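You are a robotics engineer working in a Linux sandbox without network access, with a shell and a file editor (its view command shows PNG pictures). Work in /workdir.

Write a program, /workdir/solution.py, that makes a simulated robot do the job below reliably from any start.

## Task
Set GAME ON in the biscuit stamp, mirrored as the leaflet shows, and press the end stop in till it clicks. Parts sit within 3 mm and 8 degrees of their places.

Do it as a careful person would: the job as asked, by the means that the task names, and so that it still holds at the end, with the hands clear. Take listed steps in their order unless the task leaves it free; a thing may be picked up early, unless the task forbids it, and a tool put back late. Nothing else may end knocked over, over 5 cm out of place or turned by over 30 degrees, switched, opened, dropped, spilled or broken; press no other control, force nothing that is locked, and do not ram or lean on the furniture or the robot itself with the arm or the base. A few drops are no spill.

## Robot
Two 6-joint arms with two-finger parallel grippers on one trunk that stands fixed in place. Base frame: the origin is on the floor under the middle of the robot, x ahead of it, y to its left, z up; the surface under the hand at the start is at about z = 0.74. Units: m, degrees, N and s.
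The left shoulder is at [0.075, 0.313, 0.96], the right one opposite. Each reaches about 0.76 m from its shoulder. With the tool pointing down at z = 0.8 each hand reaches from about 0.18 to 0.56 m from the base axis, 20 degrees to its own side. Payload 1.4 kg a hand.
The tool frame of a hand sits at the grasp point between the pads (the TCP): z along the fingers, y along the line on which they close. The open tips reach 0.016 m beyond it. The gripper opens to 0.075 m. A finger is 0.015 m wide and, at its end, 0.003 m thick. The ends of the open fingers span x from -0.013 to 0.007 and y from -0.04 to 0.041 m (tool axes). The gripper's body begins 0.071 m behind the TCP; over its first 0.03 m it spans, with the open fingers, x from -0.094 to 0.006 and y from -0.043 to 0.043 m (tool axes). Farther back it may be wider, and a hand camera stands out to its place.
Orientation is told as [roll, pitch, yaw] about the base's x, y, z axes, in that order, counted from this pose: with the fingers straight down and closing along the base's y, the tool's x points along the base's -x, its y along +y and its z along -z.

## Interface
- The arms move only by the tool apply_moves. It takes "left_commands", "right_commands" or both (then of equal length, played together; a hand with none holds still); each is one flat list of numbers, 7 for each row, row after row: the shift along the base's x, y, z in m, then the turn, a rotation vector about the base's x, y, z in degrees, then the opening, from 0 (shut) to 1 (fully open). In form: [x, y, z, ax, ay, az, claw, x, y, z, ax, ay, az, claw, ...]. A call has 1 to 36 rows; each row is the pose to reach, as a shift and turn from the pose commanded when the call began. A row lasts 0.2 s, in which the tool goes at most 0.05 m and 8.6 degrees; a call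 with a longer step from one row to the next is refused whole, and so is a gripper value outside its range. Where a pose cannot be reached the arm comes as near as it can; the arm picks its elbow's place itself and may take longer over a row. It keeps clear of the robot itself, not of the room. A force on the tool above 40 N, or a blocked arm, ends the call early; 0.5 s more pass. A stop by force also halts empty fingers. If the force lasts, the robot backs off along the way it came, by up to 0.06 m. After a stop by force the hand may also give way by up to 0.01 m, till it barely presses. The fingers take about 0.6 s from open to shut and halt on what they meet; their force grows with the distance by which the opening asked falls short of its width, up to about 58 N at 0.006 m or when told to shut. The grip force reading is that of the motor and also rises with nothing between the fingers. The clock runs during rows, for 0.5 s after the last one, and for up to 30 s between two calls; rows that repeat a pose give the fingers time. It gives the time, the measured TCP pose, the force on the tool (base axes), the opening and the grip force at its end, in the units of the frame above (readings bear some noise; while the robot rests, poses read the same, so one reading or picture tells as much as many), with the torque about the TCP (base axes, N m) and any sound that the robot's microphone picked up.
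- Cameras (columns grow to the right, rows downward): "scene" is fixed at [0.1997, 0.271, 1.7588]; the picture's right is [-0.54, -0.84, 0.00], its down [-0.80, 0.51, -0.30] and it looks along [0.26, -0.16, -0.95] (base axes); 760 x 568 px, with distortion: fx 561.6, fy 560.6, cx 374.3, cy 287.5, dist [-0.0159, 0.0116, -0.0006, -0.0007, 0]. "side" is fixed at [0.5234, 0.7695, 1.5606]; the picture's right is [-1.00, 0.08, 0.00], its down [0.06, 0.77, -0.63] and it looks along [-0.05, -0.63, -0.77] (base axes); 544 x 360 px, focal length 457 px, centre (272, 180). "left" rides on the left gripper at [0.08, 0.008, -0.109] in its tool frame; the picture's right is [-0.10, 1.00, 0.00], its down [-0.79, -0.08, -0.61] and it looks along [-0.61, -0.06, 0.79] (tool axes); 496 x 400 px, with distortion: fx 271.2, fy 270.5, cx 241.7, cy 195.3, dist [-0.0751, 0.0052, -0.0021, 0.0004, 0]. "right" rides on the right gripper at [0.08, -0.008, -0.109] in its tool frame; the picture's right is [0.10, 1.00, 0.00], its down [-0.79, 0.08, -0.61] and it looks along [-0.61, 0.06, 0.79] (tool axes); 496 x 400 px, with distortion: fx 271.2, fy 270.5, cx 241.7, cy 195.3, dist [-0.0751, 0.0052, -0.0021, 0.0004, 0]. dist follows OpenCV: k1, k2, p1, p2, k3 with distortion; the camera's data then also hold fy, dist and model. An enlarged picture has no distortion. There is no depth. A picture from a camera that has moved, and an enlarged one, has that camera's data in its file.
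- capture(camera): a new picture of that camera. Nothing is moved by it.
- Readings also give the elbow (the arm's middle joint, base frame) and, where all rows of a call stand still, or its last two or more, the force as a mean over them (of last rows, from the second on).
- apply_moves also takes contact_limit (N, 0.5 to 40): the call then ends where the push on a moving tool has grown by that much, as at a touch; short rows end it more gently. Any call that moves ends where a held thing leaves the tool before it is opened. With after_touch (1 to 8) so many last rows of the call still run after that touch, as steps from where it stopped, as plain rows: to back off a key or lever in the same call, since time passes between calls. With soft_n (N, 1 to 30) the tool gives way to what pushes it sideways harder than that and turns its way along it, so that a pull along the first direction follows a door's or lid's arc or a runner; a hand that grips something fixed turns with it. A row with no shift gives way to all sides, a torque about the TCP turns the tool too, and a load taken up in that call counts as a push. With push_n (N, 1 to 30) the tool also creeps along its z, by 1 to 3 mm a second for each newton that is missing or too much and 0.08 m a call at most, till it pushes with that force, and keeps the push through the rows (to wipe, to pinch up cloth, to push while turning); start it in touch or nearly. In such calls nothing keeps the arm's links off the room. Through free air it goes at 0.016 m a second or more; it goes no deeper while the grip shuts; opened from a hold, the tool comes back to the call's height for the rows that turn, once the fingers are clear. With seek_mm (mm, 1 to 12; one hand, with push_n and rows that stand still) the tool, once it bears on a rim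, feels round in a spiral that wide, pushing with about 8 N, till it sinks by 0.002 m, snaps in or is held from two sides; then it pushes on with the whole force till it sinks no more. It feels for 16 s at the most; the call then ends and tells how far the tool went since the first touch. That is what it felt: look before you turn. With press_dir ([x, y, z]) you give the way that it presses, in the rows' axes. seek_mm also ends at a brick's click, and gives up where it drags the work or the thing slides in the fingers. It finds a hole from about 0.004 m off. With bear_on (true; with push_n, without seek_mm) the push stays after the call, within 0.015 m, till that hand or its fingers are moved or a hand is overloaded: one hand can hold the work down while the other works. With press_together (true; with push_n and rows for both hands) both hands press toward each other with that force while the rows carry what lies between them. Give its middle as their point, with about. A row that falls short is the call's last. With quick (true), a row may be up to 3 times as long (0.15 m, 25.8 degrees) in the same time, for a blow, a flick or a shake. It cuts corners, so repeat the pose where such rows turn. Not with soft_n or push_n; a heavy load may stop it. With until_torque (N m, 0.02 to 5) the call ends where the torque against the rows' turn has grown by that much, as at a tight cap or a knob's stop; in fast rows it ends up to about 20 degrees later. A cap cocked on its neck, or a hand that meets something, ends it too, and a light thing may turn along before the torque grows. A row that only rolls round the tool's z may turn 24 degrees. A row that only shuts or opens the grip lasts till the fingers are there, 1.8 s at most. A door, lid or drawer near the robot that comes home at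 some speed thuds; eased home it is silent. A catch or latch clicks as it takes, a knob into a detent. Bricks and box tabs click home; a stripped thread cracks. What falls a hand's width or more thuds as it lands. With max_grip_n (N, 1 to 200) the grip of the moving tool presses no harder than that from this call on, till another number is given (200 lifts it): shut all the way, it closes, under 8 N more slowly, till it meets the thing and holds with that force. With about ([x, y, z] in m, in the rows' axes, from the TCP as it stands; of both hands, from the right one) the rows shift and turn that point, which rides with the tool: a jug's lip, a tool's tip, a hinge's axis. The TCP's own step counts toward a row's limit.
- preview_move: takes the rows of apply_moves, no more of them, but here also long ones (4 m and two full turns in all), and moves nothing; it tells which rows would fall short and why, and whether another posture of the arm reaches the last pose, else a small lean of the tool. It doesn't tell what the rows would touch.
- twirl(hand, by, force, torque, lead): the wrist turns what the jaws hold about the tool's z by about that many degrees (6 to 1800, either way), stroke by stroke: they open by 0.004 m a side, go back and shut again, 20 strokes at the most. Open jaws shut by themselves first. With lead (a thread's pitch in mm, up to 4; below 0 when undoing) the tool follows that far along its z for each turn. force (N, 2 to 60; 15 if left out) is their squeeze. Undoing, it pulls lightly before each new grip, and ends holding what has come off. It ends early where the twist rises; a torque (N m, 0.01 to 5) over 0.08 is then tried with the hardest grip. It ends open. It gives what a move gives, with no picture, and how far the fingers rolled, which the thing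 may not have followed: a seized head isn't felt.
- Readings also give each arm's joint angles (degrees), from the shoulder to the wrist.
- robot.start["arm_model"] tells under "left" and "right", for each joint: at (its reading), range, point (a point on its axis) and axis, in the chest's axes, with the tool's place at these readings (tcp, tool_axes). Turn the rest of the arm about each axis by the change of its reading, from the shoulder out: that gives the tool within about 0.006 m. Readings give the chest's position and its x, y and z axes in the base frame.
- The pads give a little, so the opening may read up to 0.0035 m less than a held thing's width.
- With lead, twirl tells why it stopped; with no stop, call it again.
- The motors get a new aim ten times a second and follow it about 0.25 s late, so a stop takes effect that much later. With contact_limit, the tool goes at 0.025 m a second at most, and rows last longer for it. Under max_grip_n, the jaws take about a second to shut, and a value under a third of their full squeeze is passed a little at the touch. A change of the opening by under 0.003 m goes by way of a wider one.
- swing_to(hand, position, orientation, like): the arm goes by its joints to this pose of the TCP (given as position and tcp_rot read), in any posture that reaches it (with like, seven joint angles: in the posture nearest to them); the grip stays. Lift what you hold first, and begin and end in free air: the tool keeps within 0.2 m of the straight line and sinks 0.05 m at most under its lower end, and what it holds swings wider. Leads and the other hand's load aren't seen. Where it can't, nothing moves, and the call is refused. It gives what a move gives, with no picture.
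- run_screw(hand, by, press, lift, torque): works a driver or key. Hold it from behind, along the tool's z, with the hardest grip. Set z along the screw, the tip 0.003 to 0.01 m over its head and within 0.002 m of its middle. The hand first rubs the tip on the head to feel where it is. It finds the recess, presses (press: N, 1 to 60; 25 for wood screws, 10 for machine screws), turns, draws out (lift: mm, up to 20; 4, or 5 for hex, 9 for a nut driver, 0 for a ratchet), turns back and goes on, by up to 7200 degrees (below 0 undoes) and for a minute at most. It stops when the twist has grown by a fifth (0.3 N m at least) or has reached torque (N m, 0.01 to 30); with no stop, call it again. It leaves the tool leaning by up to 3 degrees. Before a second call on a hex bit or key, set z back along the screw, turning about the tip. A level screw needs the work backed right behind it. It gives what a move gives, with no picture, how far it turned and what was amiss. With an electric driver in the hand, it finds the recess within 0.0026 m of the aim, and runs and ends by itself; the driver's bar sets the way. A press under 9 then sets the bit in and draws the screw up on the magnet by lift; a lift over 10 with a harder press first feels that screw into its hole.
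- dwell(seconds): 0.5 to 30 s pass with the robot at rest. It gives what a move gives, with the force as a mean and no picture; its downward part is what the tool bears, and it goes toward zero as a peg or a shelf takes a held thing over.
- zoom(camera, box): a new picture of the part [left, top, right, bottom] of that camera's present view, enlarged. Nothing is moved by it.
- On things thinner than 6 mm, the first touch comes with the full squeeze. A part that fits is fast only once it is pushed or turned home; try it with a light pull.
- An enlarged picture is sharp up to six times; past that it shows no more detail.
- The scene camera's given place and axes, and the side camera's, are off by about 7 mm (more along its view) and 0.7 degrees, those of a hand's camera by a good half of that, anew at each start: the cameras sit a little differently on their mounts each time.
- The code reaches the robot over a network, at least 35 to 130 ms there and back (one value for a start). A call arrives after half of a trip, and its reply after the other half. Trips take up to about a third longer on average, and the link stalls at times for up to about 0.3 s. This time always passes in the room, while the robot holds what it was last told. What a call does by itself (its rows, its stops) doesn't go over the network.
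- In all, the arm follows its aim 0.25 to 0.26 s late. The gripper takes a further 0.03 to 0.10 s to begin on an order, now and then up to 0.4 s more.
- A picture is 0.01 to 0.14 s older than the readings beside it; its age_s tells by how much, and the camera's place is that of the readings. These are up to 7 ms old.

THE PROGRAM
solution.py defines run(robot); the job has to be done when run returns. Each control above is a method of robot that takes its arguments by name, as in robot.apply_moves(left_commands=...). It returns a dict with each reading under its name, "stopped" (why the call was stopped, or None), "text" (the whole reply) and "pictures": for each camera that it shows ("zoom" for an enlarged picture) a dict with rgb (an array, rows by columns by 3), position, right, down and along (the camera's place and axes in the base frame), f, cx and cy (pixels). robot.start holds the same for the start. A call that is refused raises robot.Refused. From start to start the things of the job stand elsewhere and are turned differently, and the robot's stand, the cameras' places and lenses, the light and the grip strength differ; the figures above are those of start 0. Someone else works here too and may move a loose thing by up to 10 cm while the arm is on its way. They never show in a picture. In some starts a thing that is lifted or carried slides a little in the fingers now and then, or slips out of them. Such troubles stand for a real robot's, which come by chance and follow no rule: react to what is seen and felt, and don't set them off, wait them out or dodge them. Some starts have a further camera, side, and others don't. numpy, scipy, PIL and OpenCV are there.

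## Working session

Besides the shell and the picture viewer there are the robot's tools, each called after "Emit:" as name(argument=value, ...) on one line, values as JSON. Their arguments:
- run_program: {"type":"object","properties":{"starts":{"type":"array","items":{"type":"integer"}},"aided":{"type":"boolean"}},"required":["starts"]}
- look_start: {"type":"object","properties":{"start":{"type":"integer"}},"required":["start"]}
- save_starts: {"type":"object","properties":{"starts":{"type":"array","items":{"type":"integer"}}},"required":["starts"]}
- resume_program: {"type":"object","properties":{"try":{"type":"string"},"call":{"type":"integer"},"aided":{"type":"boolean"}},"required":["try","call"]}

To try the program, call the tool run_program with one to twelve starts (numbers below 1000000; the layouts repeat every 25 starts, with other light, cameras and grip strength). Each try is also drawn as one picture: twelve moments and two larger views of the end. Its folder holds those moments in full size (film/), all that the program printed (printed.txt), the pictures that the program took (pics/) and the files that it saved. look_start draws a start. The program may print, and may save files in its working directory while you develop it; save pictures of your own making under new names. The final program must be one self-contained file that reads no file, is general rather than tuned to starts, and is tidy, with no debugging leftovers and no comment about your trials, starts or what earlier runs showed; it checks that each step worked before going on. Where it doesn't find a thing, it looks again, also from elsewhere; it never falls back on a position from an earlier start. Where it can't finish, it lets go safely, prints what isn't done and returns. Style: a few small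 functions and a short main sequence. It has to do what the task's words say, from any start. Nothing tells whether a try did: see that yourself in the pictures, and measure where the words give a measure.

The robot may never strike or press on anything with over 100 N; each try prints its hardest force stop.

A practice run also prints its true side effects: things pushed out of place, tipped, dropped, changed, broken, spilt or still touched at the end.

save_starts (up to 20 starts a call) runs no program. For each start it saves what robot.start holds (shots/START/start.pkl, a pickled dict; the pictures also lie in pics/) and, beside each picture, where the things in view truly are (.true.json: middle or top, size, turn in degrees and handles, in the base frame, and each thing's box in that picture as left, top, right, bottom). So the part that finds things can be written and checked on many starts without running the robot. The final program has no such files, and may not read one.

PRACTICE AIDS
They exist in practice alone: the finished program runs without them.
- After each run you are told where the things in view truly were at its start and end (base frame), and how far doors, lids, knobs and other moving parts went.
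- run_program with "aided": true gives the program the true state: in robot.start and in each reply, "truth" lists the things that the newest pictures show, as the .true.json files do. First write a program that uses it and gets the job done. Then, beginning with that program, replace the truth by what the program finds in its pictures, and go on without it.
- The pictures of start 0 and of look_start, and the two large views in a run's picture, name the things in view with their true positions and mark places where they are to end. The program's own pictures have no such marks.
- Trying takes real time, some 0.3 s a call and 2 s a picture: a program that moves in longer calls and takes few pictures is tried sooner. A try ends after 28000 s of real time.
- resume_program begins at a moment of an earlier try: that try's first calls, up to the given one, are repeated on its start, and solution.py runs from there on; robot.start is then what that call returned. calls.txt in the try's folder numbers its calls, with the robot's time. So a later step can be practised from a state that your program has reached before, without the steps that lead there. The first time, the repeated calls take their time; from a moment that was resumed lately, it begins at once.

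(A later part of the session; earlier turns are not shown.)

```bash
cd /workdir && ls && wc -l src/*.py && cat src/arm.py
```

```text
build.sh
f1.py
f2.py
fing.pkl
fing_fit.pkl
lg.py
m1.py
m2.py
m3.py
m4.py
m5.py
m6.py
m7.py
obs1.pkl
pics
runs
shots
solution.py
src
src_old
start0
t1.py
t2.py
t3.py
t4.py
t5.py
tools.py
  228 src/arm.py
   35 src/dev.py
  324 src/job.py
   30 src/kin.py
  121 src/plan.py
  121 src/see.py
  260 src/vis.py
 1119 total
import itertools
import re

import cv2
import numpy as np
from scipy.spatial import ConvexHull

MM, DEG = 0.001, np.pi / 180
X, Y, Z = np.eye(3)
DOWN = np.diag([-1.0, 1.0, -1.0])


def turn(vector):
    return cv2.Rodrigues(np.asarray(vector, float))[0]


def turn_vector(R):
    return cv2.Rodrigues(np.ascontiguousarray(R))[0].ravel()


def pose(R=np.eye(3), p=(0, 0, 0)):
    T = np.eye(4)
    T[:3, :3], T[:3, 3] = R, p
    return T


def inv(T):
    return pose(T[:3, :3].T, -T[:3, :3].T @ T[:3, 3])


def apply(T, points):
    return np.asarray(points) @ T[:3, :3].T + T[:3, 3]


def moved(T, step):
    """T shifted by step[:3] and turned about its own origin by step[3:], in base axes."""
    return pose(turn(step[3:]) @ T[:3, :3], T[:3, 3] + step[:3])


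def raised(T, height):
    return pose(T[:3, :3], T[:3, 3] + height * Z)


def difference(goal, T):
    return np.r_[goal[:3, 3] - T[:3, 3], turn_vector(goal[:3, :3] @ T[:3, :3].T)]


def norm(v):
    return float(np.linalg.norm(v))


def first(option):
    return option[0]


class Setback(Exception):
    """A step did not work as meant."""


class Arm:
    """One arm: its kinematics, and moves that allow for the friction in its joints."""
    SHOULDER, UPPER, FORE = np.array([0.02, 0, 0.96]), np.array([0, 0, 0.264]), np.array([0.245, 0, 0.06])
    WRIST, TOOL = np.array([0, 0, -0.074]), np.array([-0.0439, 0, -0.1663])
    LOW = np.array([-100, -60, -52, -172, -80, -112]) * DEG
    HIGH = np.array([100, 112, 80, -6, 80, 112]) * DEG
    REST = np.array([25, -28, 48, -20, 0, 90]) * DEG
    SCATTER = np.array([0.08, 0.12, 0.2, 0.12, 0.1, 0.12]) * DEG
    SPAN = 0.075

    def __init__(self, robot, hand):
        self.robot, self.hand = robot, hand
        self.side = 1 if hand == "left" else -1
        self.base = np.array([0.06, 0.3 * self.side, 0])
        self.band = np.array([[0.42, 1.3, 0.85, 0.7, 0.6, 0.62]] * 2) * DEG
        self.opening, self.halted, self.heard = 1.0, False, set()
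        self.read(robot.start)
        self.aim = self.q.copy()
        self.way = np.zeros(6)

    def frames(self, q):
        R, p, axes, points = np.eye(3), self.base, [], []
        links = (self.SHOULDER, self.UPPER, self.FORE, self.WRIST, 0 * Z, self.TOOL)
        for angle, axis, link in zip(q, (Z, Y, Y, Y, X, Z), links):
            axes.append(R @ axis)
            points.append(p)
            R = R @ turn(axis * angle)
            p = p + R @ link
        return pose(R @ DOWN, p), np.array(axes), np.array(points)

    def forward(self, q):
        return self.frames(q)[0]

    def jacobian(self, q):
        T, axes, points = self.frames(q)
        return np.vstack([np.cross(axes, T[:3, 3] - points).T, axes.T])

    def inverse(self, T, margin=0.0):
        """The joint angles for a tool pose, or None if it is out of reach."""
        R = T[:3, :3] @ DOWN
        wrist = T[:3, 3] - R @ self.TOOL - self.base
        heading = np.arctan2(wrist[1], wrist[0])
        back = turn(-heading * Z)
        R = back @ R
        pitch = np.arctan2(R[0, 2], R[2, 2])
        reach = back @ wrist - turn(pitch * Y) @ self.WRIST - self.SHOULDER
        a, b, c = norm(self.UPPER), norm(self.FORE), norm(reach)
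        if not abs(a - b) < c < a + b:
            return None
        bend = np.arccos((c * c - a * a - b * b) / (2 * a * b))
        shoulder = np.arctan2(reach[0], reach[2]) - np.arctan2(b * np.sin(bend), a + b * np.cos(bend))
        elbow = bend - np.arctan2(self.FORE[0], self.FORE[2])
        q = np.array([heading, shoulder, elbow, pitch - shoulder - elbow,
                      -np.arcsin(np.clip(R[1, 2], -1, 1)), np.arctan2(R[1, 0], R[1, 1])])
        return q if np.all(q > self.LOW + margin) and np.all(q < self.HIGH - margin) else None

    def read(self, reply):
        get = lambda name: reply[f"{self.hand}_{name}"]
        roll, pitch, yaw = np.array(get("tcp_rot")) * DEG
        self.T = pose(turn(yaw * Z) @ turn(pitch * Y) @ turn(roll * X) @ DOWN, get("position"))
        q = (np.delete(get("joint angles"), 2) - [0, 0, 90, 90, 90, 0]) * DEG
        self.q = q * [-self.side, 1, 1, 1, self.side, self.side]
        self.T = pose(self.forward(self.q)[:3, :3], self.T[:3, 3])
        self.gap, self.force = get("finger_gap"), np.array(get("contact_force"))
        self.heard |= set(re.findall(r"\w+", str(reply.get("heard", ""))))
        self.reply = reply

    def send(self, aims, opening=None, **options):
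        """Plays joint aims, one for each row."""
        self.opening = self.opening if opening is None else opening
        for first in range(0, len(aims), 36):
            begin, part = self.forward(self.aim), aims[first:first + 36]
            steps = [difference(self.forward(q), begin) for q in part]
            rows = [float(v) for s in steps for v in (*s[:3], *s[3:] / DEG, self.opening)]
            self.read(self.robot.apply_moves(**{f"{self.hand}_commands": rows}, **options))
            self.aim = part[-1].copy()
            note("aim", self.hand, self.aim.copy(), self.q.copy(), len(part))  # dbg
            if self.reply["stopped"]:
                self.aim, self.way, self.halted = self.q.copy(), np.zeros(6), True
                raise Setback(f"the {self.hand} arm stopped: {self.reply['stopped']}")

    def follow(self, path, lead=0.85, pace=1.0, opening=None, rest=2, **options):
        """Goes through joint positions, with each aim ahead by its joint's friction band."""
        start, at, aim, aims = self.q.copy(), self.q, self.aim, []
        slack, way = self.aim - self.q, self.way.copy()
        for q in path:
            going = np.abs(q - at) > 0.02 * DEG
            sign = np.sign(q - at)
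            band = np.where(sign > 0, self.band[0], self.band[1]) * lead
            onward = (sign == way) & (slack * sign > 0.5 * band) & (slack * sign < 2 * band)
            slack = np.where(going & ~onward, sign * band, slack)
            way = np.where(going, sign, way)
            step = difference(self.forward(q + slack), self.forward(aim))
            count = int(max(norm(step[:3]) / 0.035, np.abs(q + slack - aim).sum() / (9 * DEG),
                            norm(step[3:]) / (7 * DEG)) / pace) + 1
            aims += list(np.linspace(aim, q + slack, count + 1)[1:])
            at, aim = q, q + slack
        self.send(aims + [aim] * rest, opening, **options)
        self.way = way

    def learn(self, before):
        travel, slack = self.q - before, self.aim - self.q
        for j in np.flatnonzero((np.abs(travel) > 0.25 * DEG) & (np.sign(travel) == self.way)):
            band = self.band[0 if travel[j] > 0 else 1]
            band[j] += 0.35 * np.clip(slack[j] * self.way[j] - band[j], -0.5 * DEG, 0.5 * DEG)

    def correction(self, goal, weights):
        """The joint step that best removes the error, leaving joints at rest where that is surer."""
        J, error = self.jacobian(self.q) * weights[:, None], difference(goal, self.T) * weights
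        best = (error @ error, np.zeros(6))
        for chosen in itertools.product((False, True), repeat=6):
            chosen, step = np.array(chosen), np.zeros(6)
            if chosen.any():
                step[chosen] = np.linalg.lstsq(J[:, chosen], error, rcond=None)[0]
                scatter = np.where(np.sign(step) == self.way, 1, 1.7) * self.SCATTER * chosen
                cost = norm(error - J @ step) ** 2 + np.sum((J * scatter) ** 2)
                best = min(best, (cost, step), key=first)
        return best[1]

    def settle(self, goal, across=0.7 * MM, height=1.0 * MM, angle=0.8 * DEG, tries=8):
        weights = 1 / np.array([across, across, height, angle, angle, angle])
        for attempt in range(tries + 1):
            error = difference(goal, self.T) * weights
            if max(norm(error[:2]), abs(error[2]), norm(error[3:])) < 1:
                return True
            before, step = self.q.copy(), self.correction(goal, weights)
            if attempt == tries or not step.any():
                return False
            self.follow([self.q + step])
            self.learn(before)

    def line(self, *goals, stride=0.02, **options):
        """Takes the TCP along straight lines through these poses."""
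        path, before = [], self.q.copy()
        for goal in goals:
            begin, end = path[-1] if path else before, self.inverse(goal, -4 * DEG)
            if end is None:
                raise Setback("a pose is out of reach")
            at = self.forward(begin)[:3, 3] if path else self.T[:3, 3]
            count = int(max(norm(goal[:3, 3] - at) / stride, np.abs(end - begin).max() / (6 * DEG))) + 1
            for share in np.arange(1, count + 1) / count:
                between = begin + share * (end - begin)
                q = self.inverse(pose(self.forward(between)[:3, :3], at + share * (goal[:3, 3] - at)), -4 * DEG)
                path.append(between if q is None else q)
        self.follow(path, **options)
        self.learn(before)

    def grip(self, gap, **options):
        self.send([self.aim] * 2, gap / self.SPAN, **options)

    def press(self, force):
        """Bears straight down from where the tool stands."""
        self.send([self.aim] * 10, push_n=force, press_dir=[0, 0, -1])
        self.aim, self.way, self.halted = self.q.copy(), np.zeros(6), True

    def swing(self, position):
        """Goes to a pose with the fingers straight down, after which the aim is known."""
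        self.read(self.robot.swing_to(hand=self.hand, position=list(position), orientation=[0, 0, 0]))
        self.aim, self.way, self.halted = self.inverse(pose(DOWN, position)), np.zeros(6), False
        self.send([self.aim] * 2)

    def park(self):
        """Rises and draws back, out of the cameras' way."""
        if self.halted:
            self.line(raised(self.T, 0.05))
            self.swing((0.3, 0.27 * self.side, 0.89))
        rest = self.forward(self.REST * [self.side, 1, 1, 1, 1, self.side])
        if norm(difference(rest, self.T)[:3]) > 0.03:
            self.line(raised(self.T, max(0.83 - self.T[2, 3], 0)), rest, stride=0.03, rest=0)
```

```bash
cd /workdir && cat src/vis.py && cat src/see.py
```

```text
# ---------------------------------------------------------------- shapes (in mm)

class Part:
    """A convex piece of one paint."""

    def __init__(self, corners, paint):
        hull = ConvexHull(np.array(corners, float) * MM)
        self.corners, self.paint = hull.points[hull.vertices], paint
        self.planes = np.unique(hull.equations.round(7), axis=0)
        self.edges = [hull.points[np.delete(facet, k)] for i, facet in enumerate(hull.simplices)
                      for k, other in enumerate(hull.neighbors[i])
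                      if other > i and hull.equations[i, :3] @ hull.equations[other, :3] < 0.99]

    def hit(self, origin, rays):
        """Distances along the rays to this piece (inf at a miss) and the normals there."""
        slope = rays @ self.planes[:, :3].T
        reach = -(self.planes[:, :3] @ origin + self.planes[:, 3]) / np.where(slope == 0, 1e-12, slope)
        entry = np.where(slope < 0, reach, -np.inf)
        near, far = entry.max(1), np.where(slope >= 0, reach, np.inf).min(1)
        return np.where((near <= far) & (near > 0), near, np.inf), self.planes[entry.argmax(1), :3]


def box(xs, ys, zs, paint, bevel=0.0):
    corners = np.array(list(itertools.product(xs, ys, zs)), float)
    inward = np.sign(corners.mean(0) - corners) * bevel
    return Part(np.vstack([corners + inward * (1 - axis) for axis in (X, Y, Z)]), paint)


def prism(outline, span, axis, paint):
    return Part([np.insert(np.array(corner, float), axis, end) for corner in outline for end in span], paint)


GLYPHS = {"N": "10001 11001 11001 10101 10011 10011 10001", "O": "01110 10001 10001 10001 10001 10001 01110",
          "E": "11111 10000 10000 11110 10000 10000 11111", "M": "10001 11011 10101 10101 10001 10001 10001",
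          "A": "01110 10001 10001 11111 10001 10001 10001", "G": "01110 10001 10000 10111 10001 10001 01111"}


def tile_shape(name):
    """A tile or the end stop; a letter is mirrored, with its head toward y."""
    if name == "stop":
        return [box((-12, 12), (-15, 15), (0, 7), name, 1), box((-12, 12), (-8.9, 8.9), (5, 18), name, 1)]
    foot = [(a * x, b * y) for a in (-1, 1) for b in (-1, 1) for x, y in ((10, 13.8), (8.8, 15))]
    parts = [prism(foot, (0, 2.6), 2, name), box((-10, 10), (-11, 11), (2.6, 18), name, 0.5)]
    for row, dots in enumerate(GLYPHS.get(name, "").split()):
        for run in re.finditer("1+", dots):
            parts.append(box((2.5 - np.array(run.span())) * 3, (np.array([3.5, 2.5]) - row) * 2.71, (18, 21), "letter"))
    return parts


def stamp_shape():
    """The stamp, with its bay toward x."""
    parts = [box((-100, 100), (-26, 26), (0, 14), "wood", 1.5), box((-89, 89), (-20.65, 20.65), (14, 17), "white"),
             prism([(84, 17), (89, 17), (89, 24.4), (85.8, 24.4), (84, 22.6)], (-20.65, 20.65), 1, "white")]
    for s in (-1, 1):
        bay_wall = np.array([(15.7, 17), (20.65, 17), (20.65, 24.4), (17.5, 24.4), (15.7, 22.6)]) * (s, 1)
        lip = np.array([(-84, 15.7), (57.8, 15.7), (57.8, 13.05), (53.8, 11.55), (-84, 11.55)]) * (1, s)
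        parts += [box((-84, 57.8), (s * 15.7, s * 20.65), (17, 24.4), "white"),
                  prism(bay_wall, (57.8, 84), 0, "white"), prism(lip, (21.5, 24.4), 2, "white")]
    return parts + [box((-89, -84), (-20.65, 20.65), (17, 32), "white")]


TIP = np.array([(6, 0, 16), (6, 2.3, 16), (6, 2.9, 15.4), (-4.7, 0, 16), (-4.7, 2.3, 16),
                (6, 0, -4), (6, 6.3, -4), (-25.3, 0, -4), (-25.3, 2, -4)])
SHANK = np.vstack([TIP[5:], [(6, 0, -50), (6, 24, -50), (-66, 0, -50), (-66, 6, -50)]])


def finger_shape(gap, pieces=(TIP, SHANK)):
    return [Part((piece + gap / MM / 2 * Y) * (1, s, 1), "finger") for piece in pieces for s in (-1, 1)]


ORDER = ("N", "O", "blank", "E", "M", "A", "G", "stop")
SHAPES = {name: tile_shape(name) for name in ORDER} | {"stamp": stamp_shape()}


# ---------------------------------------------------------------- pictures

HUES = {"N": (0.31, -0.5), "O": (-0.47, -0.42), "E": (-0.65, 0.75), "M": (0.78, -0.3), "A": (0.67, 1.15),
        "G": (1.08, 0.2), "stop": (0.21, 1.35), "teal": (-0.9, 0.05), "wood": (0.4, 0.45),
        "table": (0.18, 0.39), "white": (0.02, 0.09)}


def hue(rgb):
    logs = np.log(np.maximum(rgb, 0) + 6)
    return logs[..., :2] - logs[..., 1:]


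def ramp(value, low, high):
    return np.clip((value - low) / (high - low), 0, 1)


class View:
    """A picture without distortion, and the place of its camera."""

    def __init__(self, picture, T=None, wide=None):
        self.rgb, self.f, self.centre = picture["rgb"], picture["f"], np.array([picture["cx"], picture["cy"]]) - 0.5
        axes = np.array([picture[key] for key in ("right", "down", "along")]).T
        self.T = pose(turn(turn_vector(axes)), picture["position"]) if T is None else T
        if "dist" in picture:
            lens = lambda fy: np.array([[self.f, 0, self.centre[0]], [0, fy, self.centre[1]], [0, 0, 1]])
            self.rgb = cv2.undistort(self.rgb, lens(picture["fy"]), np.array(picture["dist"], float), None, lens(self.f))
        self.rgb = cv2.GaussianBlur(self.rgb.astype(np.float32), (0, 0), 0.6)
        sample = self.rgb[::4, ::4].reshape(-1, 3)
        table = sample[np.linalg.norm(hue(sample) - HUES["table"], axis=1) < 0.16]
        if len(table) > 0.1 * len(sample):
            self.cast, self.light = np.median(hue(table), axis=0) - HUES["table"], np.median(table.mean(1))
        else:
            self.cast, self.light = (wide.cast, wide.light) if wide else (np.zeros(2), np.median(sample))

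    def project(self, points):
        p = apply(inv(self.T), points)
        return self.centre + self.f * p[..., :2] / np.maximum(p[..., 2:], 1e-3)

    def rays(self, pixels):
        flat = (np.asarray(pixels) - self.centre) / self.f
        return np.concatenate([flat, np.ones_like(flat[..., :1])], -1) @ self.T[:3, :3].T

    def on_level(self, points, height):
        """Where these points seem to lie on a level plane."""
        eye = self.T[:3, 3]
        return eye + (points - eye) * (height - eye[2]) / (points[..., 2:] - eye[2])

    def sample(self, pixels):
        pixels = pixels.astype(np.float32)
        return cv2.remap(self.rgb, pixels[..., 0], pixels[..., 1], cv2.INTER_LINEAR, borderValue=(np.nan,) * 3)

    def likeness(self, rgb, paint, lit=True):
        """From 0 to 1, how much these colours look like a paint."""
        shade, tint = rgb.mean(-1) / self.light, hue(rgb) - self.cast
        if paint in ("blank", "finger"):
            return np.nan_to_num(ramp(shade, 0.68, 0.48) * ramp(np.linalg.norm(tint - (0.05, 0.1), axis=-1), 0.5, 0.35))
        paint = "white" if paint == "letter" else paint
        away = {}
        for name, value in HUES.items():
            strength = np.clip(tint @ value / np.dot(value, value), 0.7 if name in ORDER else 1, 1.15)
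            away[name] = np.linalg.norm(tint - strength[..., None] * value, axis=-1)
        lead = away.pop(paint) - np.min(list(away.values()), axis=0)
        bright = ramp(shade, 0.45, 0.7) if paint == "white" and lit else 1
        return np.nan_to_num(ramp(lead, 0.08, -0.08) * bright)


# ---------------------------------------------------------------- fitting shapes to pictures

def search(view, parts, T, radius, yaws, grain):
    """The best match of a shape near T, by its painted areas as seen on a level plane."""
    corners = np.vstack([part.corners for part in parts])
    size, level = np.linalg.norm(corners[:, :2], axis=1).max(), T[2, 3] + 0.7 * corners[:, 2].max()
    slant = norm((view.T[:3, 3] - T[:3, 3])[:2]) / (view.T[2, 3] - level)
    half, slack = int((size + 0.006 + 0.016 * min(slant, 3)) / grain), int(radius / grain)
    steps = np.arange(-half - slack, half + slack + 1) * grain
    grid = np.stack([*np.meshgrid(T[0, 3] + steps, T[1, 3] + steps), np.full((len(steps),) * 2, level)], -1)
    rgb = view.sample(view.project(grid))
    paints = list(dict.fromkeys(part.paint for part in parts))
    masks = [view.likeness(rgb, paint).astype(np.float32) for paint in paints]
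    shown = np.isfinite(rgb[..., 0]).astype(np.float32)

    def mean_over(mask, area):
        total = lambda image: cv2.matchTemplate(image, area.astype(np.float32), cv2.TM_CCORR)
        return total(mask) / np.maximum(area.sum() if shown.all() else total(shown), 0.4 * area.sum() + 1)

    best = (-np.inf, T)
    for yaw in yaws:
        turned = moved(T, np.r_[0, 0, 0, yaw * Z])
        drawn = np.zeros((2 * half + 1,) * 2, np.uint8)
        for part in parts:
            flat = (view.on_level(apply(turned, part.corners), level) - T[:3, 3])[:, :2] / grain + half
            cv2.fillConvexPoly(drawn, cv2.convexHull((flat * 16).astype(np.int32)), paints.index(part.paint) + 1, shift=4)
        ring = cv2.distanceTransform((drawn == 0).astype(np.uint8), cv2.DIST_L2, 3) * grain < 0.002 + 0.08 * size
        score = 0
        for k, mask in enumerate(masks):
            inside = drawn == k + 1
            outside = (drawn > 0 if paints[k] == "letter" else ring) & ~inside
            score = score + (mean_over(mask, inside) - mean_over(mask, outside)) / len(masks)
        _, top, _, at = cv2.minMaxLoc(score)
        if top > best[0]:
            best = (top, moved(turned, np.r_[(np.array(at) - slack) * grain, 0, 0, 0, 0]))
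    return best


def visible_edges(view, parts, T, others):
    """Points on the shape's visible edges, the directions across them, and the paints on both sides."""
    spacing = max(0.7 * MM, 0.025 * np.abs(np.vstack([part.corners for part in parts])).max())
    points, along = [], []
    for a, b in (edge for part in parts if part.paint != "wood" for edge in part.edges):
        count = int(norm(b - a) / (spacing if norm(b - a) > 0.05 else 0.8 * MM))
        points += [a + (b - a) * (i + 0.5) / count for i in range(count)]
        along += [(b - a) / norm(b - a)] * count
    points, along = np.array(points), np.array(along)
    pixels = view.project(apply(T, points))
    across = (view.project(apply(T, points + along * MM)) - pixels)[:, ::-1] * (1, -1)
    across /= np.linalg.norm(across, axis=1)[:, None] + 1e-9
    depth = apply(inv(view.T) @ T, points)[:, 2]
    pieces = [(part, T) for part in parts] + [(part, at) for shape, at in others for part in shape]
    sides = []
    for sign in (-1, 0, 1):
        rays = view.rays(pixels + sign * across * (0.03 * MM * view.f / depth)[:, None])
        hits = [part.hit(apply(inv(at), view.T[:3, 3]), rays @ at[:3, :3]) for part, at in pieces]
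        ranges, every = np.array([hit[0] for hit in hits]), np.arange(len(points))
        first = ranges.argmin(0)
        paint = np.array([part.paint if k < len(parts) else "other" for k, (part, _) in enumerate(pieces)])[first]
        sides.append((np.minimum(ranges[first, every], 9), np.where(ranges.min(0) < 9, paint, "none"),
                      np.array([hit[1] for hit in hits])[first, every, 2]))
    (range_a, paint_a, up_a), (nearest, _, _), (range_b, paint_b, up_b) = sides
    inside = np.all((pixels > 3) & (pixels < np.array(view.rgb.shape[1::-1]) - 4), axis=1) & (depth > 0.02)
    hidden = lambda paint, at: (paint == "other") & ((at < depth + 1 * MM) | (main == "white"))
    main = next(part.paint for part in parts if part.paint != "wood")
    seen = inside & (nearest > depth - 0.02 * MM) & ~hidden(paint_a, range_a) & ~hidden(paint_b, range_b)
    a, b = paint_a == main, paint_b == main
    inner = a & b & (main == "white") & ((np.abs(up_a - up_b) > 0.5) | (np.abs(range_a - range_b) > 2 * MM))
    top_a = np.where(np.abs(range_a - range_b) > 2 * MM, range_a < range_b, up_a > up_b)
    inner &= np.where(top_a, up_a, up_b) > 0.99
    keep, flip = seen & ((a != b) | inner), np.where(inner, ~top_a, b)
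    return points[keep], np.where(flip[:, None], -across, across)[keep], inner[keep], main


def edge_offsets(view, pixels, across, inner, paint, reach):
    """How far across each point the picture's edge lies, in pixels, and how clear it is."""
    steps = np.arange(-reach - 3, reach + 4)
    sideways = across[:, ::-1] * (1, -1)
    lines = pixels[:, None] + steps[:, None] * across[:, None]
    rgb = sum(view.sample(lines + k * sideways[:, None]) for k in (-1, 0, 1)) / 3
    like = view.likeness(rgb, paint)
    change = np.nan_to_num(rgb[:, 2:-4] - rgb[:, 4:-2]) / view.light
    either = view.likeness(rgb, paint, lit=False) if paint == "white" else like
    gate = np.where(inner[:, None], like[:, :-6] * either[:, 6:] * (change.sum(2) > 0),
                    np.clip(either[:, :-6] - like[:, 6:], 0, 1))
    strength = np.linalg.norm(change, axis=2)
    peak = np.zeros_like(gate, bool)
    peak[:, 1:-1] = (strength[:, 1:-1] >= strength[:, :-2]) & (strength[:, 1:-1] > strength[:, 2:])
    score = peak * gate * np.minimum(strength, 0.5) * np.exp(-0.7 * (steps[3:-3] / reach) ** 2)
    k, every = np.clip(score.argmax(1), 1, 2 * reach - 1), np.arange(len(pixels))
    left, middle, right = (strength[every, k + i] for i in (-1, 0, 1))
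    fraction = np.clip(0.5 * (right - left) / np.maximum(2 * middle - left - right, 1e-6), -0.5, 0.5)
    return k - reach + fraction, ramp(score[every, k], 0.04, 0.15)


def fit(view, parts, T, doubt, others=(), reaches=(3, 2, 1.2, 0.8, 0.6, 0.6), prior=None):
    """Refines a pose by the shape's edges; doubt is its spread beforehand. Gives pose, share of edges met, spread."""
    prior, share = T if prior is None else prior, 0.0
    known = information = np.diag(1 / np.square(doubt)) if np.ndim(doubt) == 1 else np.linalg.inv(doubt)
    for reach in reaches:
        points, across, inner, paint = visible_edges(view, parts, T, others)
        if len(points) < 12:
            return T, 0.0, np.linalg.inv(known)
        scale = view.f / np.median(apply(inv(view.T) @ T, points)[:, 2]) * MM
        begin = view.project(apply(T, points))
        offset, clear = edge_offsets(view, begin, across, inner, paint, max(3, int(round(reach * scale))))
        clear *= ~inner | (reach < 2.5)
        measure = lambda at: np.sum((view.project(apply(at, points)) - begin) * across, axis=1)
        J = np.stack([measure(moved(T, step * 1e-5)) / 1e-5 for step in np.eye(6)], 1)
        floor = max(0.4, 0.12 * scale)
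        for width in np.geomspace(max(reach * scale, 2 * floor), max(0.25 * reach * scale, floor), 6):
            miss = offset - measure(T)
            weight = clear / (1 + (miss / width) ** 2) ** 2 / (4 * floor) ** 2
            information = known + J.T @ (J * weight[:, None])
            T = moved(T, np.linalg.solve(information, J.T @ (weight * miss) + known @ difference(prior, T)))
        miss = offset - measure(T)
        share = np.mean((np.abs(miss) < 3 * floor) & (clear > 0.2))
    return T, share, np.linalg.inv(information)


# ---------------------------------------------------------------- finding the parts

TABLE, FLOOR, WALL = 0.74, 0.017, 0.0244
GRID = np.stack([*np.meshgrid(np.arange(0.24, 0.74, 0.002), np.arange(-0.54, 0.54, 0.002))], -1)
GRID = np.dstack([GRID, np.full(GRID.shape[:2], TABLE + 0.014)])
CUBE = np.array(list(itertools.product((-1, 1), repeat=3)))
FIXED_DOUBT = np.array([0.02, 0.02, 0.02, 0.7 * DEG, 0.7 * DEG, 10 * DEG])
FIRST_DOUBT = np.array([0.01, 0.01, 0.01, 2.5 * DEG, 2.5 * DEG, 6 * DEG])
NEXT_DOUBT = np.array([0.004, 0.004, 0.004, 1 * DEG, 1 * DEG, 2 * DEG])
SYMMETRIC = ("N", "O", "blank", "stop")


def slot(name):
    """Where a part ends up along the stamp."""
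    return 0.071 if name == "stop" else -0.074 + 0.02 * ORDER.index(name)


def in_stamp(stamp, x, height=0.0):
    return stamp @ pose(p=(x, 0, FLOOR + height))


def over_channel(stamp, T):
    x, y, _ = apply(inv(stamp), T[:3, 3])
    return abs(x) < 0.092 and abs(y) < 0.022


def in_channel(name, stamp, T):
    """Whether a part stands on the channel's floor, the right way round."""
    at = inv(stamp) @ T
    along = abs(at[0, 0]) if name in SYMMETRIC else at[0, 0]
    return abs(at[0, 3]) < 0.077 and abs(at[1, 3]) < 0.002 and along > 0.985 and at[2, 2] > 0.985


class Camera:
    """A fixed camera, or one that rides on an arm."""

    def __init__(self, robot, name, arm=None):
        self.robot, self.name, self.arm = robot, name, arm
        self.wide = View(robot.start["pictures"][name])
        self.mount = inv(arm.T) @ self.wide.T if arm else None

    def place(self):
        return self.arm.T @ self.mount if self.arm else self.wide.T

    def capture(self):
        self.wide = View(self.robot.capture(camera=self.name)["pictures"][self.name], self.place(), self.wide)
        return self.wide

    def zoom(self, points):
        """An enlarged picture that holds these points."""
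        self.wide.T, size = self.place(), np.array(self.wide.rgb.shape[1::-1])
        pixels = np.clip(self.wide.project(points), 0, size)
        half = size * np.clip(np.max(np.ptp(pixels, axis=0) / size) / 2, 1 / 12, 0.5)
        centre = np.clip((pixels.min(0) + pixels.max(0)) / 2, half, size - half)
        reply = self.robot.zoom(camera=self.name, box=[int(round(v)) for v in (*centre - half, *centre + half)])
        return View(reply["pictures"]["zoom"], self.place(), self.wide)

    def level(self, stamp):
        """Shifts a fixed camera along its view till the stamp stands on the table, and gives the stamp's pose."""
        along = self.wide.T[:3, 2]
        step = np.r_[along * (TABLE - stamp[2, 3]) / along[2] * (self.arm is None), 0, 0, 0]
        self.wide.T = moved(self.wide.T, step)
        return moved(stamp, step)

    def calibrate(self):
        """Corrects where a hand's camera sits, by the open fingertips in its picture."""
        tips, shanks = finger_shape(Arm.SPAN, [TIP]), finger_shape(Arm.SPAN, [SHANK])
        view = self.zoom(apply(self.arm.T, CUBE * (0.01, 0.05, 0.015)))
        view.T, T, share = self.mount, np.eye(4), 0
        for reaches in ((9, 7, 5, 4, 3), (3, 2, 1.2), (0.8, 0.6, 0.6)):
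            T, share, _ = fit(view, tips, T, np.repeat([0.005, 0.4 * DEG], 3), [(shanks, T)], reaches, np.eye(4))
        note("calibrate", self.name, share, T[:3, 3] / MM)  # dbg
        if share > 0.7:
            self.mount = inv(T) @ self.mount
        return share > 0.7


def blobs(view, paint):
    """Places on the table that show a tile's worth of a paint, the clearest first."""
    mask = view.likeness(view.sample(view.project(GRID)), paint).astype(np.float32)
    strength = cv2.GaussianBlur(mask, (0, 0), 4) - 1.3 * cv2.blur(mask, (35, 35))
    peaks = (strength == cv2.dilate(strength, np.ones((15, 15)))) & (strength > 0.1)
    return GRID[peaks][np.argsort(-strength[peaks])] - 0.014 * Z


def find_stamp(camera, before, tiles):
    """The stamp's pose and a close view of it. Its ends are told apart by the bay and the tall wall."""
    parts = SHAPES["stamp"]
    _, T = search(camera.wide, parts, pose(p=(0.46, 0, TABLE)), 0.27, np.arange(0, 180, 5) * DEG, 2.5 * MM)
    for guess in [T] if before is None else [T, before]:
        view, fits = camera.zoom(apply(guess, CUBE * (0.11, 0.036, 0.02) + 0.018 * Z)), []
        for end in (0, np.pi):
            _, T = search(view, parts, guess, 0.012, end + np.arange(-6, 7, 1.5) * DEG, 1.2 * MM)
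            if not tiles or T[:3, 0] @ before[:3, 0] > 0:
                for reaches in ((6, 4, 3), (2, 1.2, 0.8, 0.6)):
                    others = [(SHAPES[name], in_stamp(T, slot(name))) for name in tiles]
                    T, share, _ = fit(view, parts, T, FIXED_DOUBT, others, reaches, moved(guess, np.r_[0, 0, 0, end * Z]))
                fits.append((share, T))
        note("stamp", camera.name, [f[0] for f in fits])  # dbg
        share, T = max(fits, key=first, default=(0, None))
        if share > 0.55:
            return camera.level(T)
    return None


def find_tile(camera, name, stamp, tiles):
    """A tile's pose, on the table or in the stamp."""
    parts = SHAPES[name]
    others = [(SHAPES["stamp"], stamp)] + [(SHAPES[other], in_stamp(stamp, slot(other))) for other in tiles]
    for place in blobs(camera.wide, name)[:4]:
        higher = pose(stamp[:3, :3], camera.wide.on_level(place + 0.014 * Z, stamp[2, 3] + 0.031) - 0.014 * Z)
        guess = higher if over_channel(stamp, higher) else pose(p=place)
        view = camera.zoom(apply(guess, CUBE * 0.03))
        score, T = search(view, parts, guess, 0.012, np.arange(0, 360, 7.5) * DEG, 0.6 * MM)
        T, share, _ = fit(view, parts, T, FIXED_DOUBT * (1, 1, 0.05 if guess is higher else 0.2, 1, 1, 1), others)
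        note("tile", camera.name, name, score, share, T)  # dbg
        if score > 0.3 and share > 0.45:
            return T
    return None
```

```bash
cd /workdir && cat src/plan.py && cat src/dev.py && cat build.sh
```

```text
# ---------------------------------------------------------------- choosing grasps

HOVER, LIFTED = 0.055, 0.010
FINGER_POINTS = np.vstack([TIP] + [TIP[[0, 1, 3, 4]] * (1 - k) + TIP[5:] * k for k in (0.2, 0.4, 0.7)]
                          + [SHANK[:4] * (1 - k) + SHANK[4:] * k for k in (0.2, 0.5)]) * MM
BODY_POINTS = np.vstack([CUBE * (20, 28, 20) + (80, 0, -109), CUBE * (52, 46, 15) + (-44, 0, -84),
                         CUBE * (52, 75, 25) + (-44, 0, -126)]) * MM


def hand_points(gap):
    finger = FINGER_POINTS + gap / 2 * Y
    return np.vstack([finger, finger * (1, -1, 1), BODY_POINTS])


def stamp_blocks(stamp, count):
    """The stamp with so many tiles in it, as blocks: a pose, half sizes, a height and a rounding."""
    row = in_stamp(stamp, -0.084 + 0.01 * count)
    return [(stamp, (0.089, 0.021), WALL, 0), (stamp, (0.1, 0.026), 0.014, 0),
            (in_stamp(stamp, -0.0865), (0.0025, 0.021), 0.015, 0), (row, (0.01 * count, 0.011), 0.021 if count else 0, 0)]


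def loose_blocks(view, stamp, tile):
    """The other tiles on the table, as round blocks."""
    places = [place for paint in (*ORDER, "teal", "wood") for place in blobs(view, paint)[:3]]
    return [(pose(p=place), (0, 0), 0.025, 0.017) for place in places
            if norm(place[:2] - tile[:2, 3]) > 0.02 and np.any(np.abs(apply(inv(stamp), place)[:2]) > (0.115, 0.042))]


def clearance(points, blocks):
    least = points[:, 2].min() - TABLE
    for T, half, height, rounding in blocks:
        p = apply(inv(T), points)
        beside = np.linalg.norm(np.maximum(np.abs(p[:, :2]) - half, 0), axis=1) - rounding
        least = min(least, np.maximum(beside, p[:, 2] - height).min())
    return least


def strain(arm, T, gap, blocks, shift):
    """How awkward a tool pose is, by tilt, joint limits and nearness to things; inf where it won't do."""
    joints = [arm.inverse(moved(T, np.r_[shift + height * Z, 0, 0, 0]), 2 * DEG) for height in (0, HOVER)]
    if joints[0] is None or joints[1] is None or T[1, 3] * arm.side < -0.17:
        return np.inf
    room = np.minimum(joints - arm.LOW, arm.HIGH - joints).min(0)
    points = apply(T, hand_points(gap))
    free = clearance(points, [block for block in blocks if norm(block[0][:3, 3] - T[:3, 3]) < 0.3])
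    ahead = np.max(points[:, 0] - 0.45 * (points[:, 2] - TABLE)) - max(0.61, T[0, 3] + 0.015)
    aside = np.abs(points[:, 1]).max() - max(0.45, abs(T[1, 3]) + 0.06)
    if free < 0.0015 or ahead > 0.01:
        return np.inf
    return ((np.arccos(min(-T[2, 2], 1)) / (30 * DEG)) ** 2 + 3 * np.sum(ramp(room, 25 * DEG, 0) ** 2)
            + ramp(free, 0.008, 0) ** 2 + 3 * ramp(ahead, -0.01, 0.01) + 5 * ramp(aside, 0, 0.04))


class Grasp:
    """A hold on two sides of a tile: the tool's pose in the tile's frame, and the width between the pads."""

    def __init__(self, name, quarter, tilt, skew=0.0):
        R = turn((quarter * np.pi / 2 + skew) * Z) @ turn(-tilt * Y) @ DOWN
        pad = R @ (0.001, 0, 0.011)
        self.T = pose(R, (-pad[0], -pad[1], LIFTED - (TIP @ R[2]).min() * MM))
        self.endwise, self.skew, self.misses = quarter % 2 == 1, skew, 0
        self.width = ((0.0178, 0.024) if name == "stop" else (0.022, 0.02))[quarter % 2]
        self.opening = self.width + 0.014 + 0.02 * abs(np.sin(skew))


def grasps(name, skews):
    return [Grasp(name, quarter, tilt * DEG, skew * DEG)
            for quarter in range(4) for tilt in range(-15, 51, 5) for skew in skews]


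def bay_poses(name, stamp):
    """The poses in which a part may go into the bay."""
    T = in_stamp(stamp, 0.0712, 0.003) if name == "stop" else in_stamp(stamp, 0.0703, 0.001)
    return [T, T @ pose(turn(np.pi * Z))] if name in SYMMETRIC else [T]


def free_spots(view):
    """Bare places of the table, in easy reach of both arms."""
    rgb = view.sample(view.project(GRID - 0.014 * Z))
    bare = (view.likeness(rgb, "table") + view.likeness(rgb, "wood") > 0.5).astype(np.uint8)
    room = cv2.distanceTransform(cv2.medianBlur(bare, 3), cv2.DIST_L2, 3)[::5, ::5].ravel() * 0.002
    places = GRID[::5, ::5].reshape(-1, 3) - 0.014 * Z
    rank = np.linalg.norm(places[:, :2] - (0.35, 0), axis=1) - 2 * np.minimum(room, 0.06)
    spots = []
    for place in places[np.argsort(np.where((room > 0.03) & (places[:, 0] > 0.29), rank, np.inf))[:600]]:
        if all(norm(place - other) > 0.08 for other in spots):
            spots.append(place)
    return spots[:6]


def pusher(R, stamp):
    """For shut fingers turned by R: the TCP's offset from the middle of the pushed tile's rear foot edge,
    and the slope of the finger where it meets the tile."""
    tips = np.vstack([TIP, TIP * (1, -1, 1)]) * MM @ (stamp[:3, :3].T @ R).T
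    lift = 0.0105 - tips[:, 2].min()
    shares = np.linspace(0, 1, 41)[:, None, None, None]
    points = (tips[:, None] * shares + tips[None] * (1 - shares)).reshape(-1, 3) + lift * Z
    low, high = (points[points[:, 2] < top] for top in (0.015, 0.018))
    touching = high[high[:, 0] < high[:, 0].min() + 0.3 * MM]
    offset = np.array([-high[:, 0].min(), -touching[:, 1].mean(), lift])
    return offset, np.arctan2(low[:, 0].min() - high[:, 0].min(), 0.003)


def push_pose(R, offset, stamp, x):
    return pose(R, apply(stamp, offset + (x, 0, FLOOR)))


def press_pose(R, stamp):
    """The pose in which shut fingers turned by R touch the middle of the end stop."""
    tips = np.vstack([TIP, TIP * (1, -1, 1)]) * MM @ R.T
    lowest = tips[tips[:, 2] < tips[:, 2].min() + 1 * MM]
    return pose(R, in_stamp(stamp, slot("stop"), 0.02)[:3, 3] - lowest.mean(0))


def leanings(arm, place):
    """Tool orientations that lean away from an arm's base, with any roll."""
    heading = np.arctan2(*(place - arm.base)[1::-1])
    return [turn(heading * Z) @ turn(-tilt * DEG * Y) @ turn(roll * DEG * Z) @ DOWN
            for tilt in range(0, 56, 5) for roll in range(-90, 91, 15)]


import pickle, time
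LOG = []
_run = run


def note(*a):
    LOG.append(("note", a))


class _Proxy:
    def __init__(s, r):
        s.r, s.start, s.Refused, s.n = r, r.start, r.Refused, 0
        LOG.append(("start", 0, {}, s.strip(r.start)))

    def strip(s, rep):
        out = dict(rep)
        out["pictures"] = {c: {k: v for k, v in p.items() if k != "rgb"} for c, p in (rep.get("pictures") or {}).items()}
        return out

    def __getattr__(s, n):
        def f(**k):
            s.n += 1
            rep = getattr(s.r, n)(**k)
            LOG.append((n, s.n, k, s.strip(rep)))
            return rep
        return f


def run(robot):
    try:
        _run(_Proxy(robot))
    finally:
        pickle.dump(LOG, open("log.pkl", "wb"))
#!/bin/bash
cd /workdir
if [ "$1" = final ]; then cat src/{arm,vis,see,plan,job}.py | grep -v '# dbg$' > solution.py; else cat src/{arm,vis,see,plan,job,dev}.py > solution.py; fi
python3 -c "import ast;ast.parse(open('solution.py').read())" && wc -l solution.py
```

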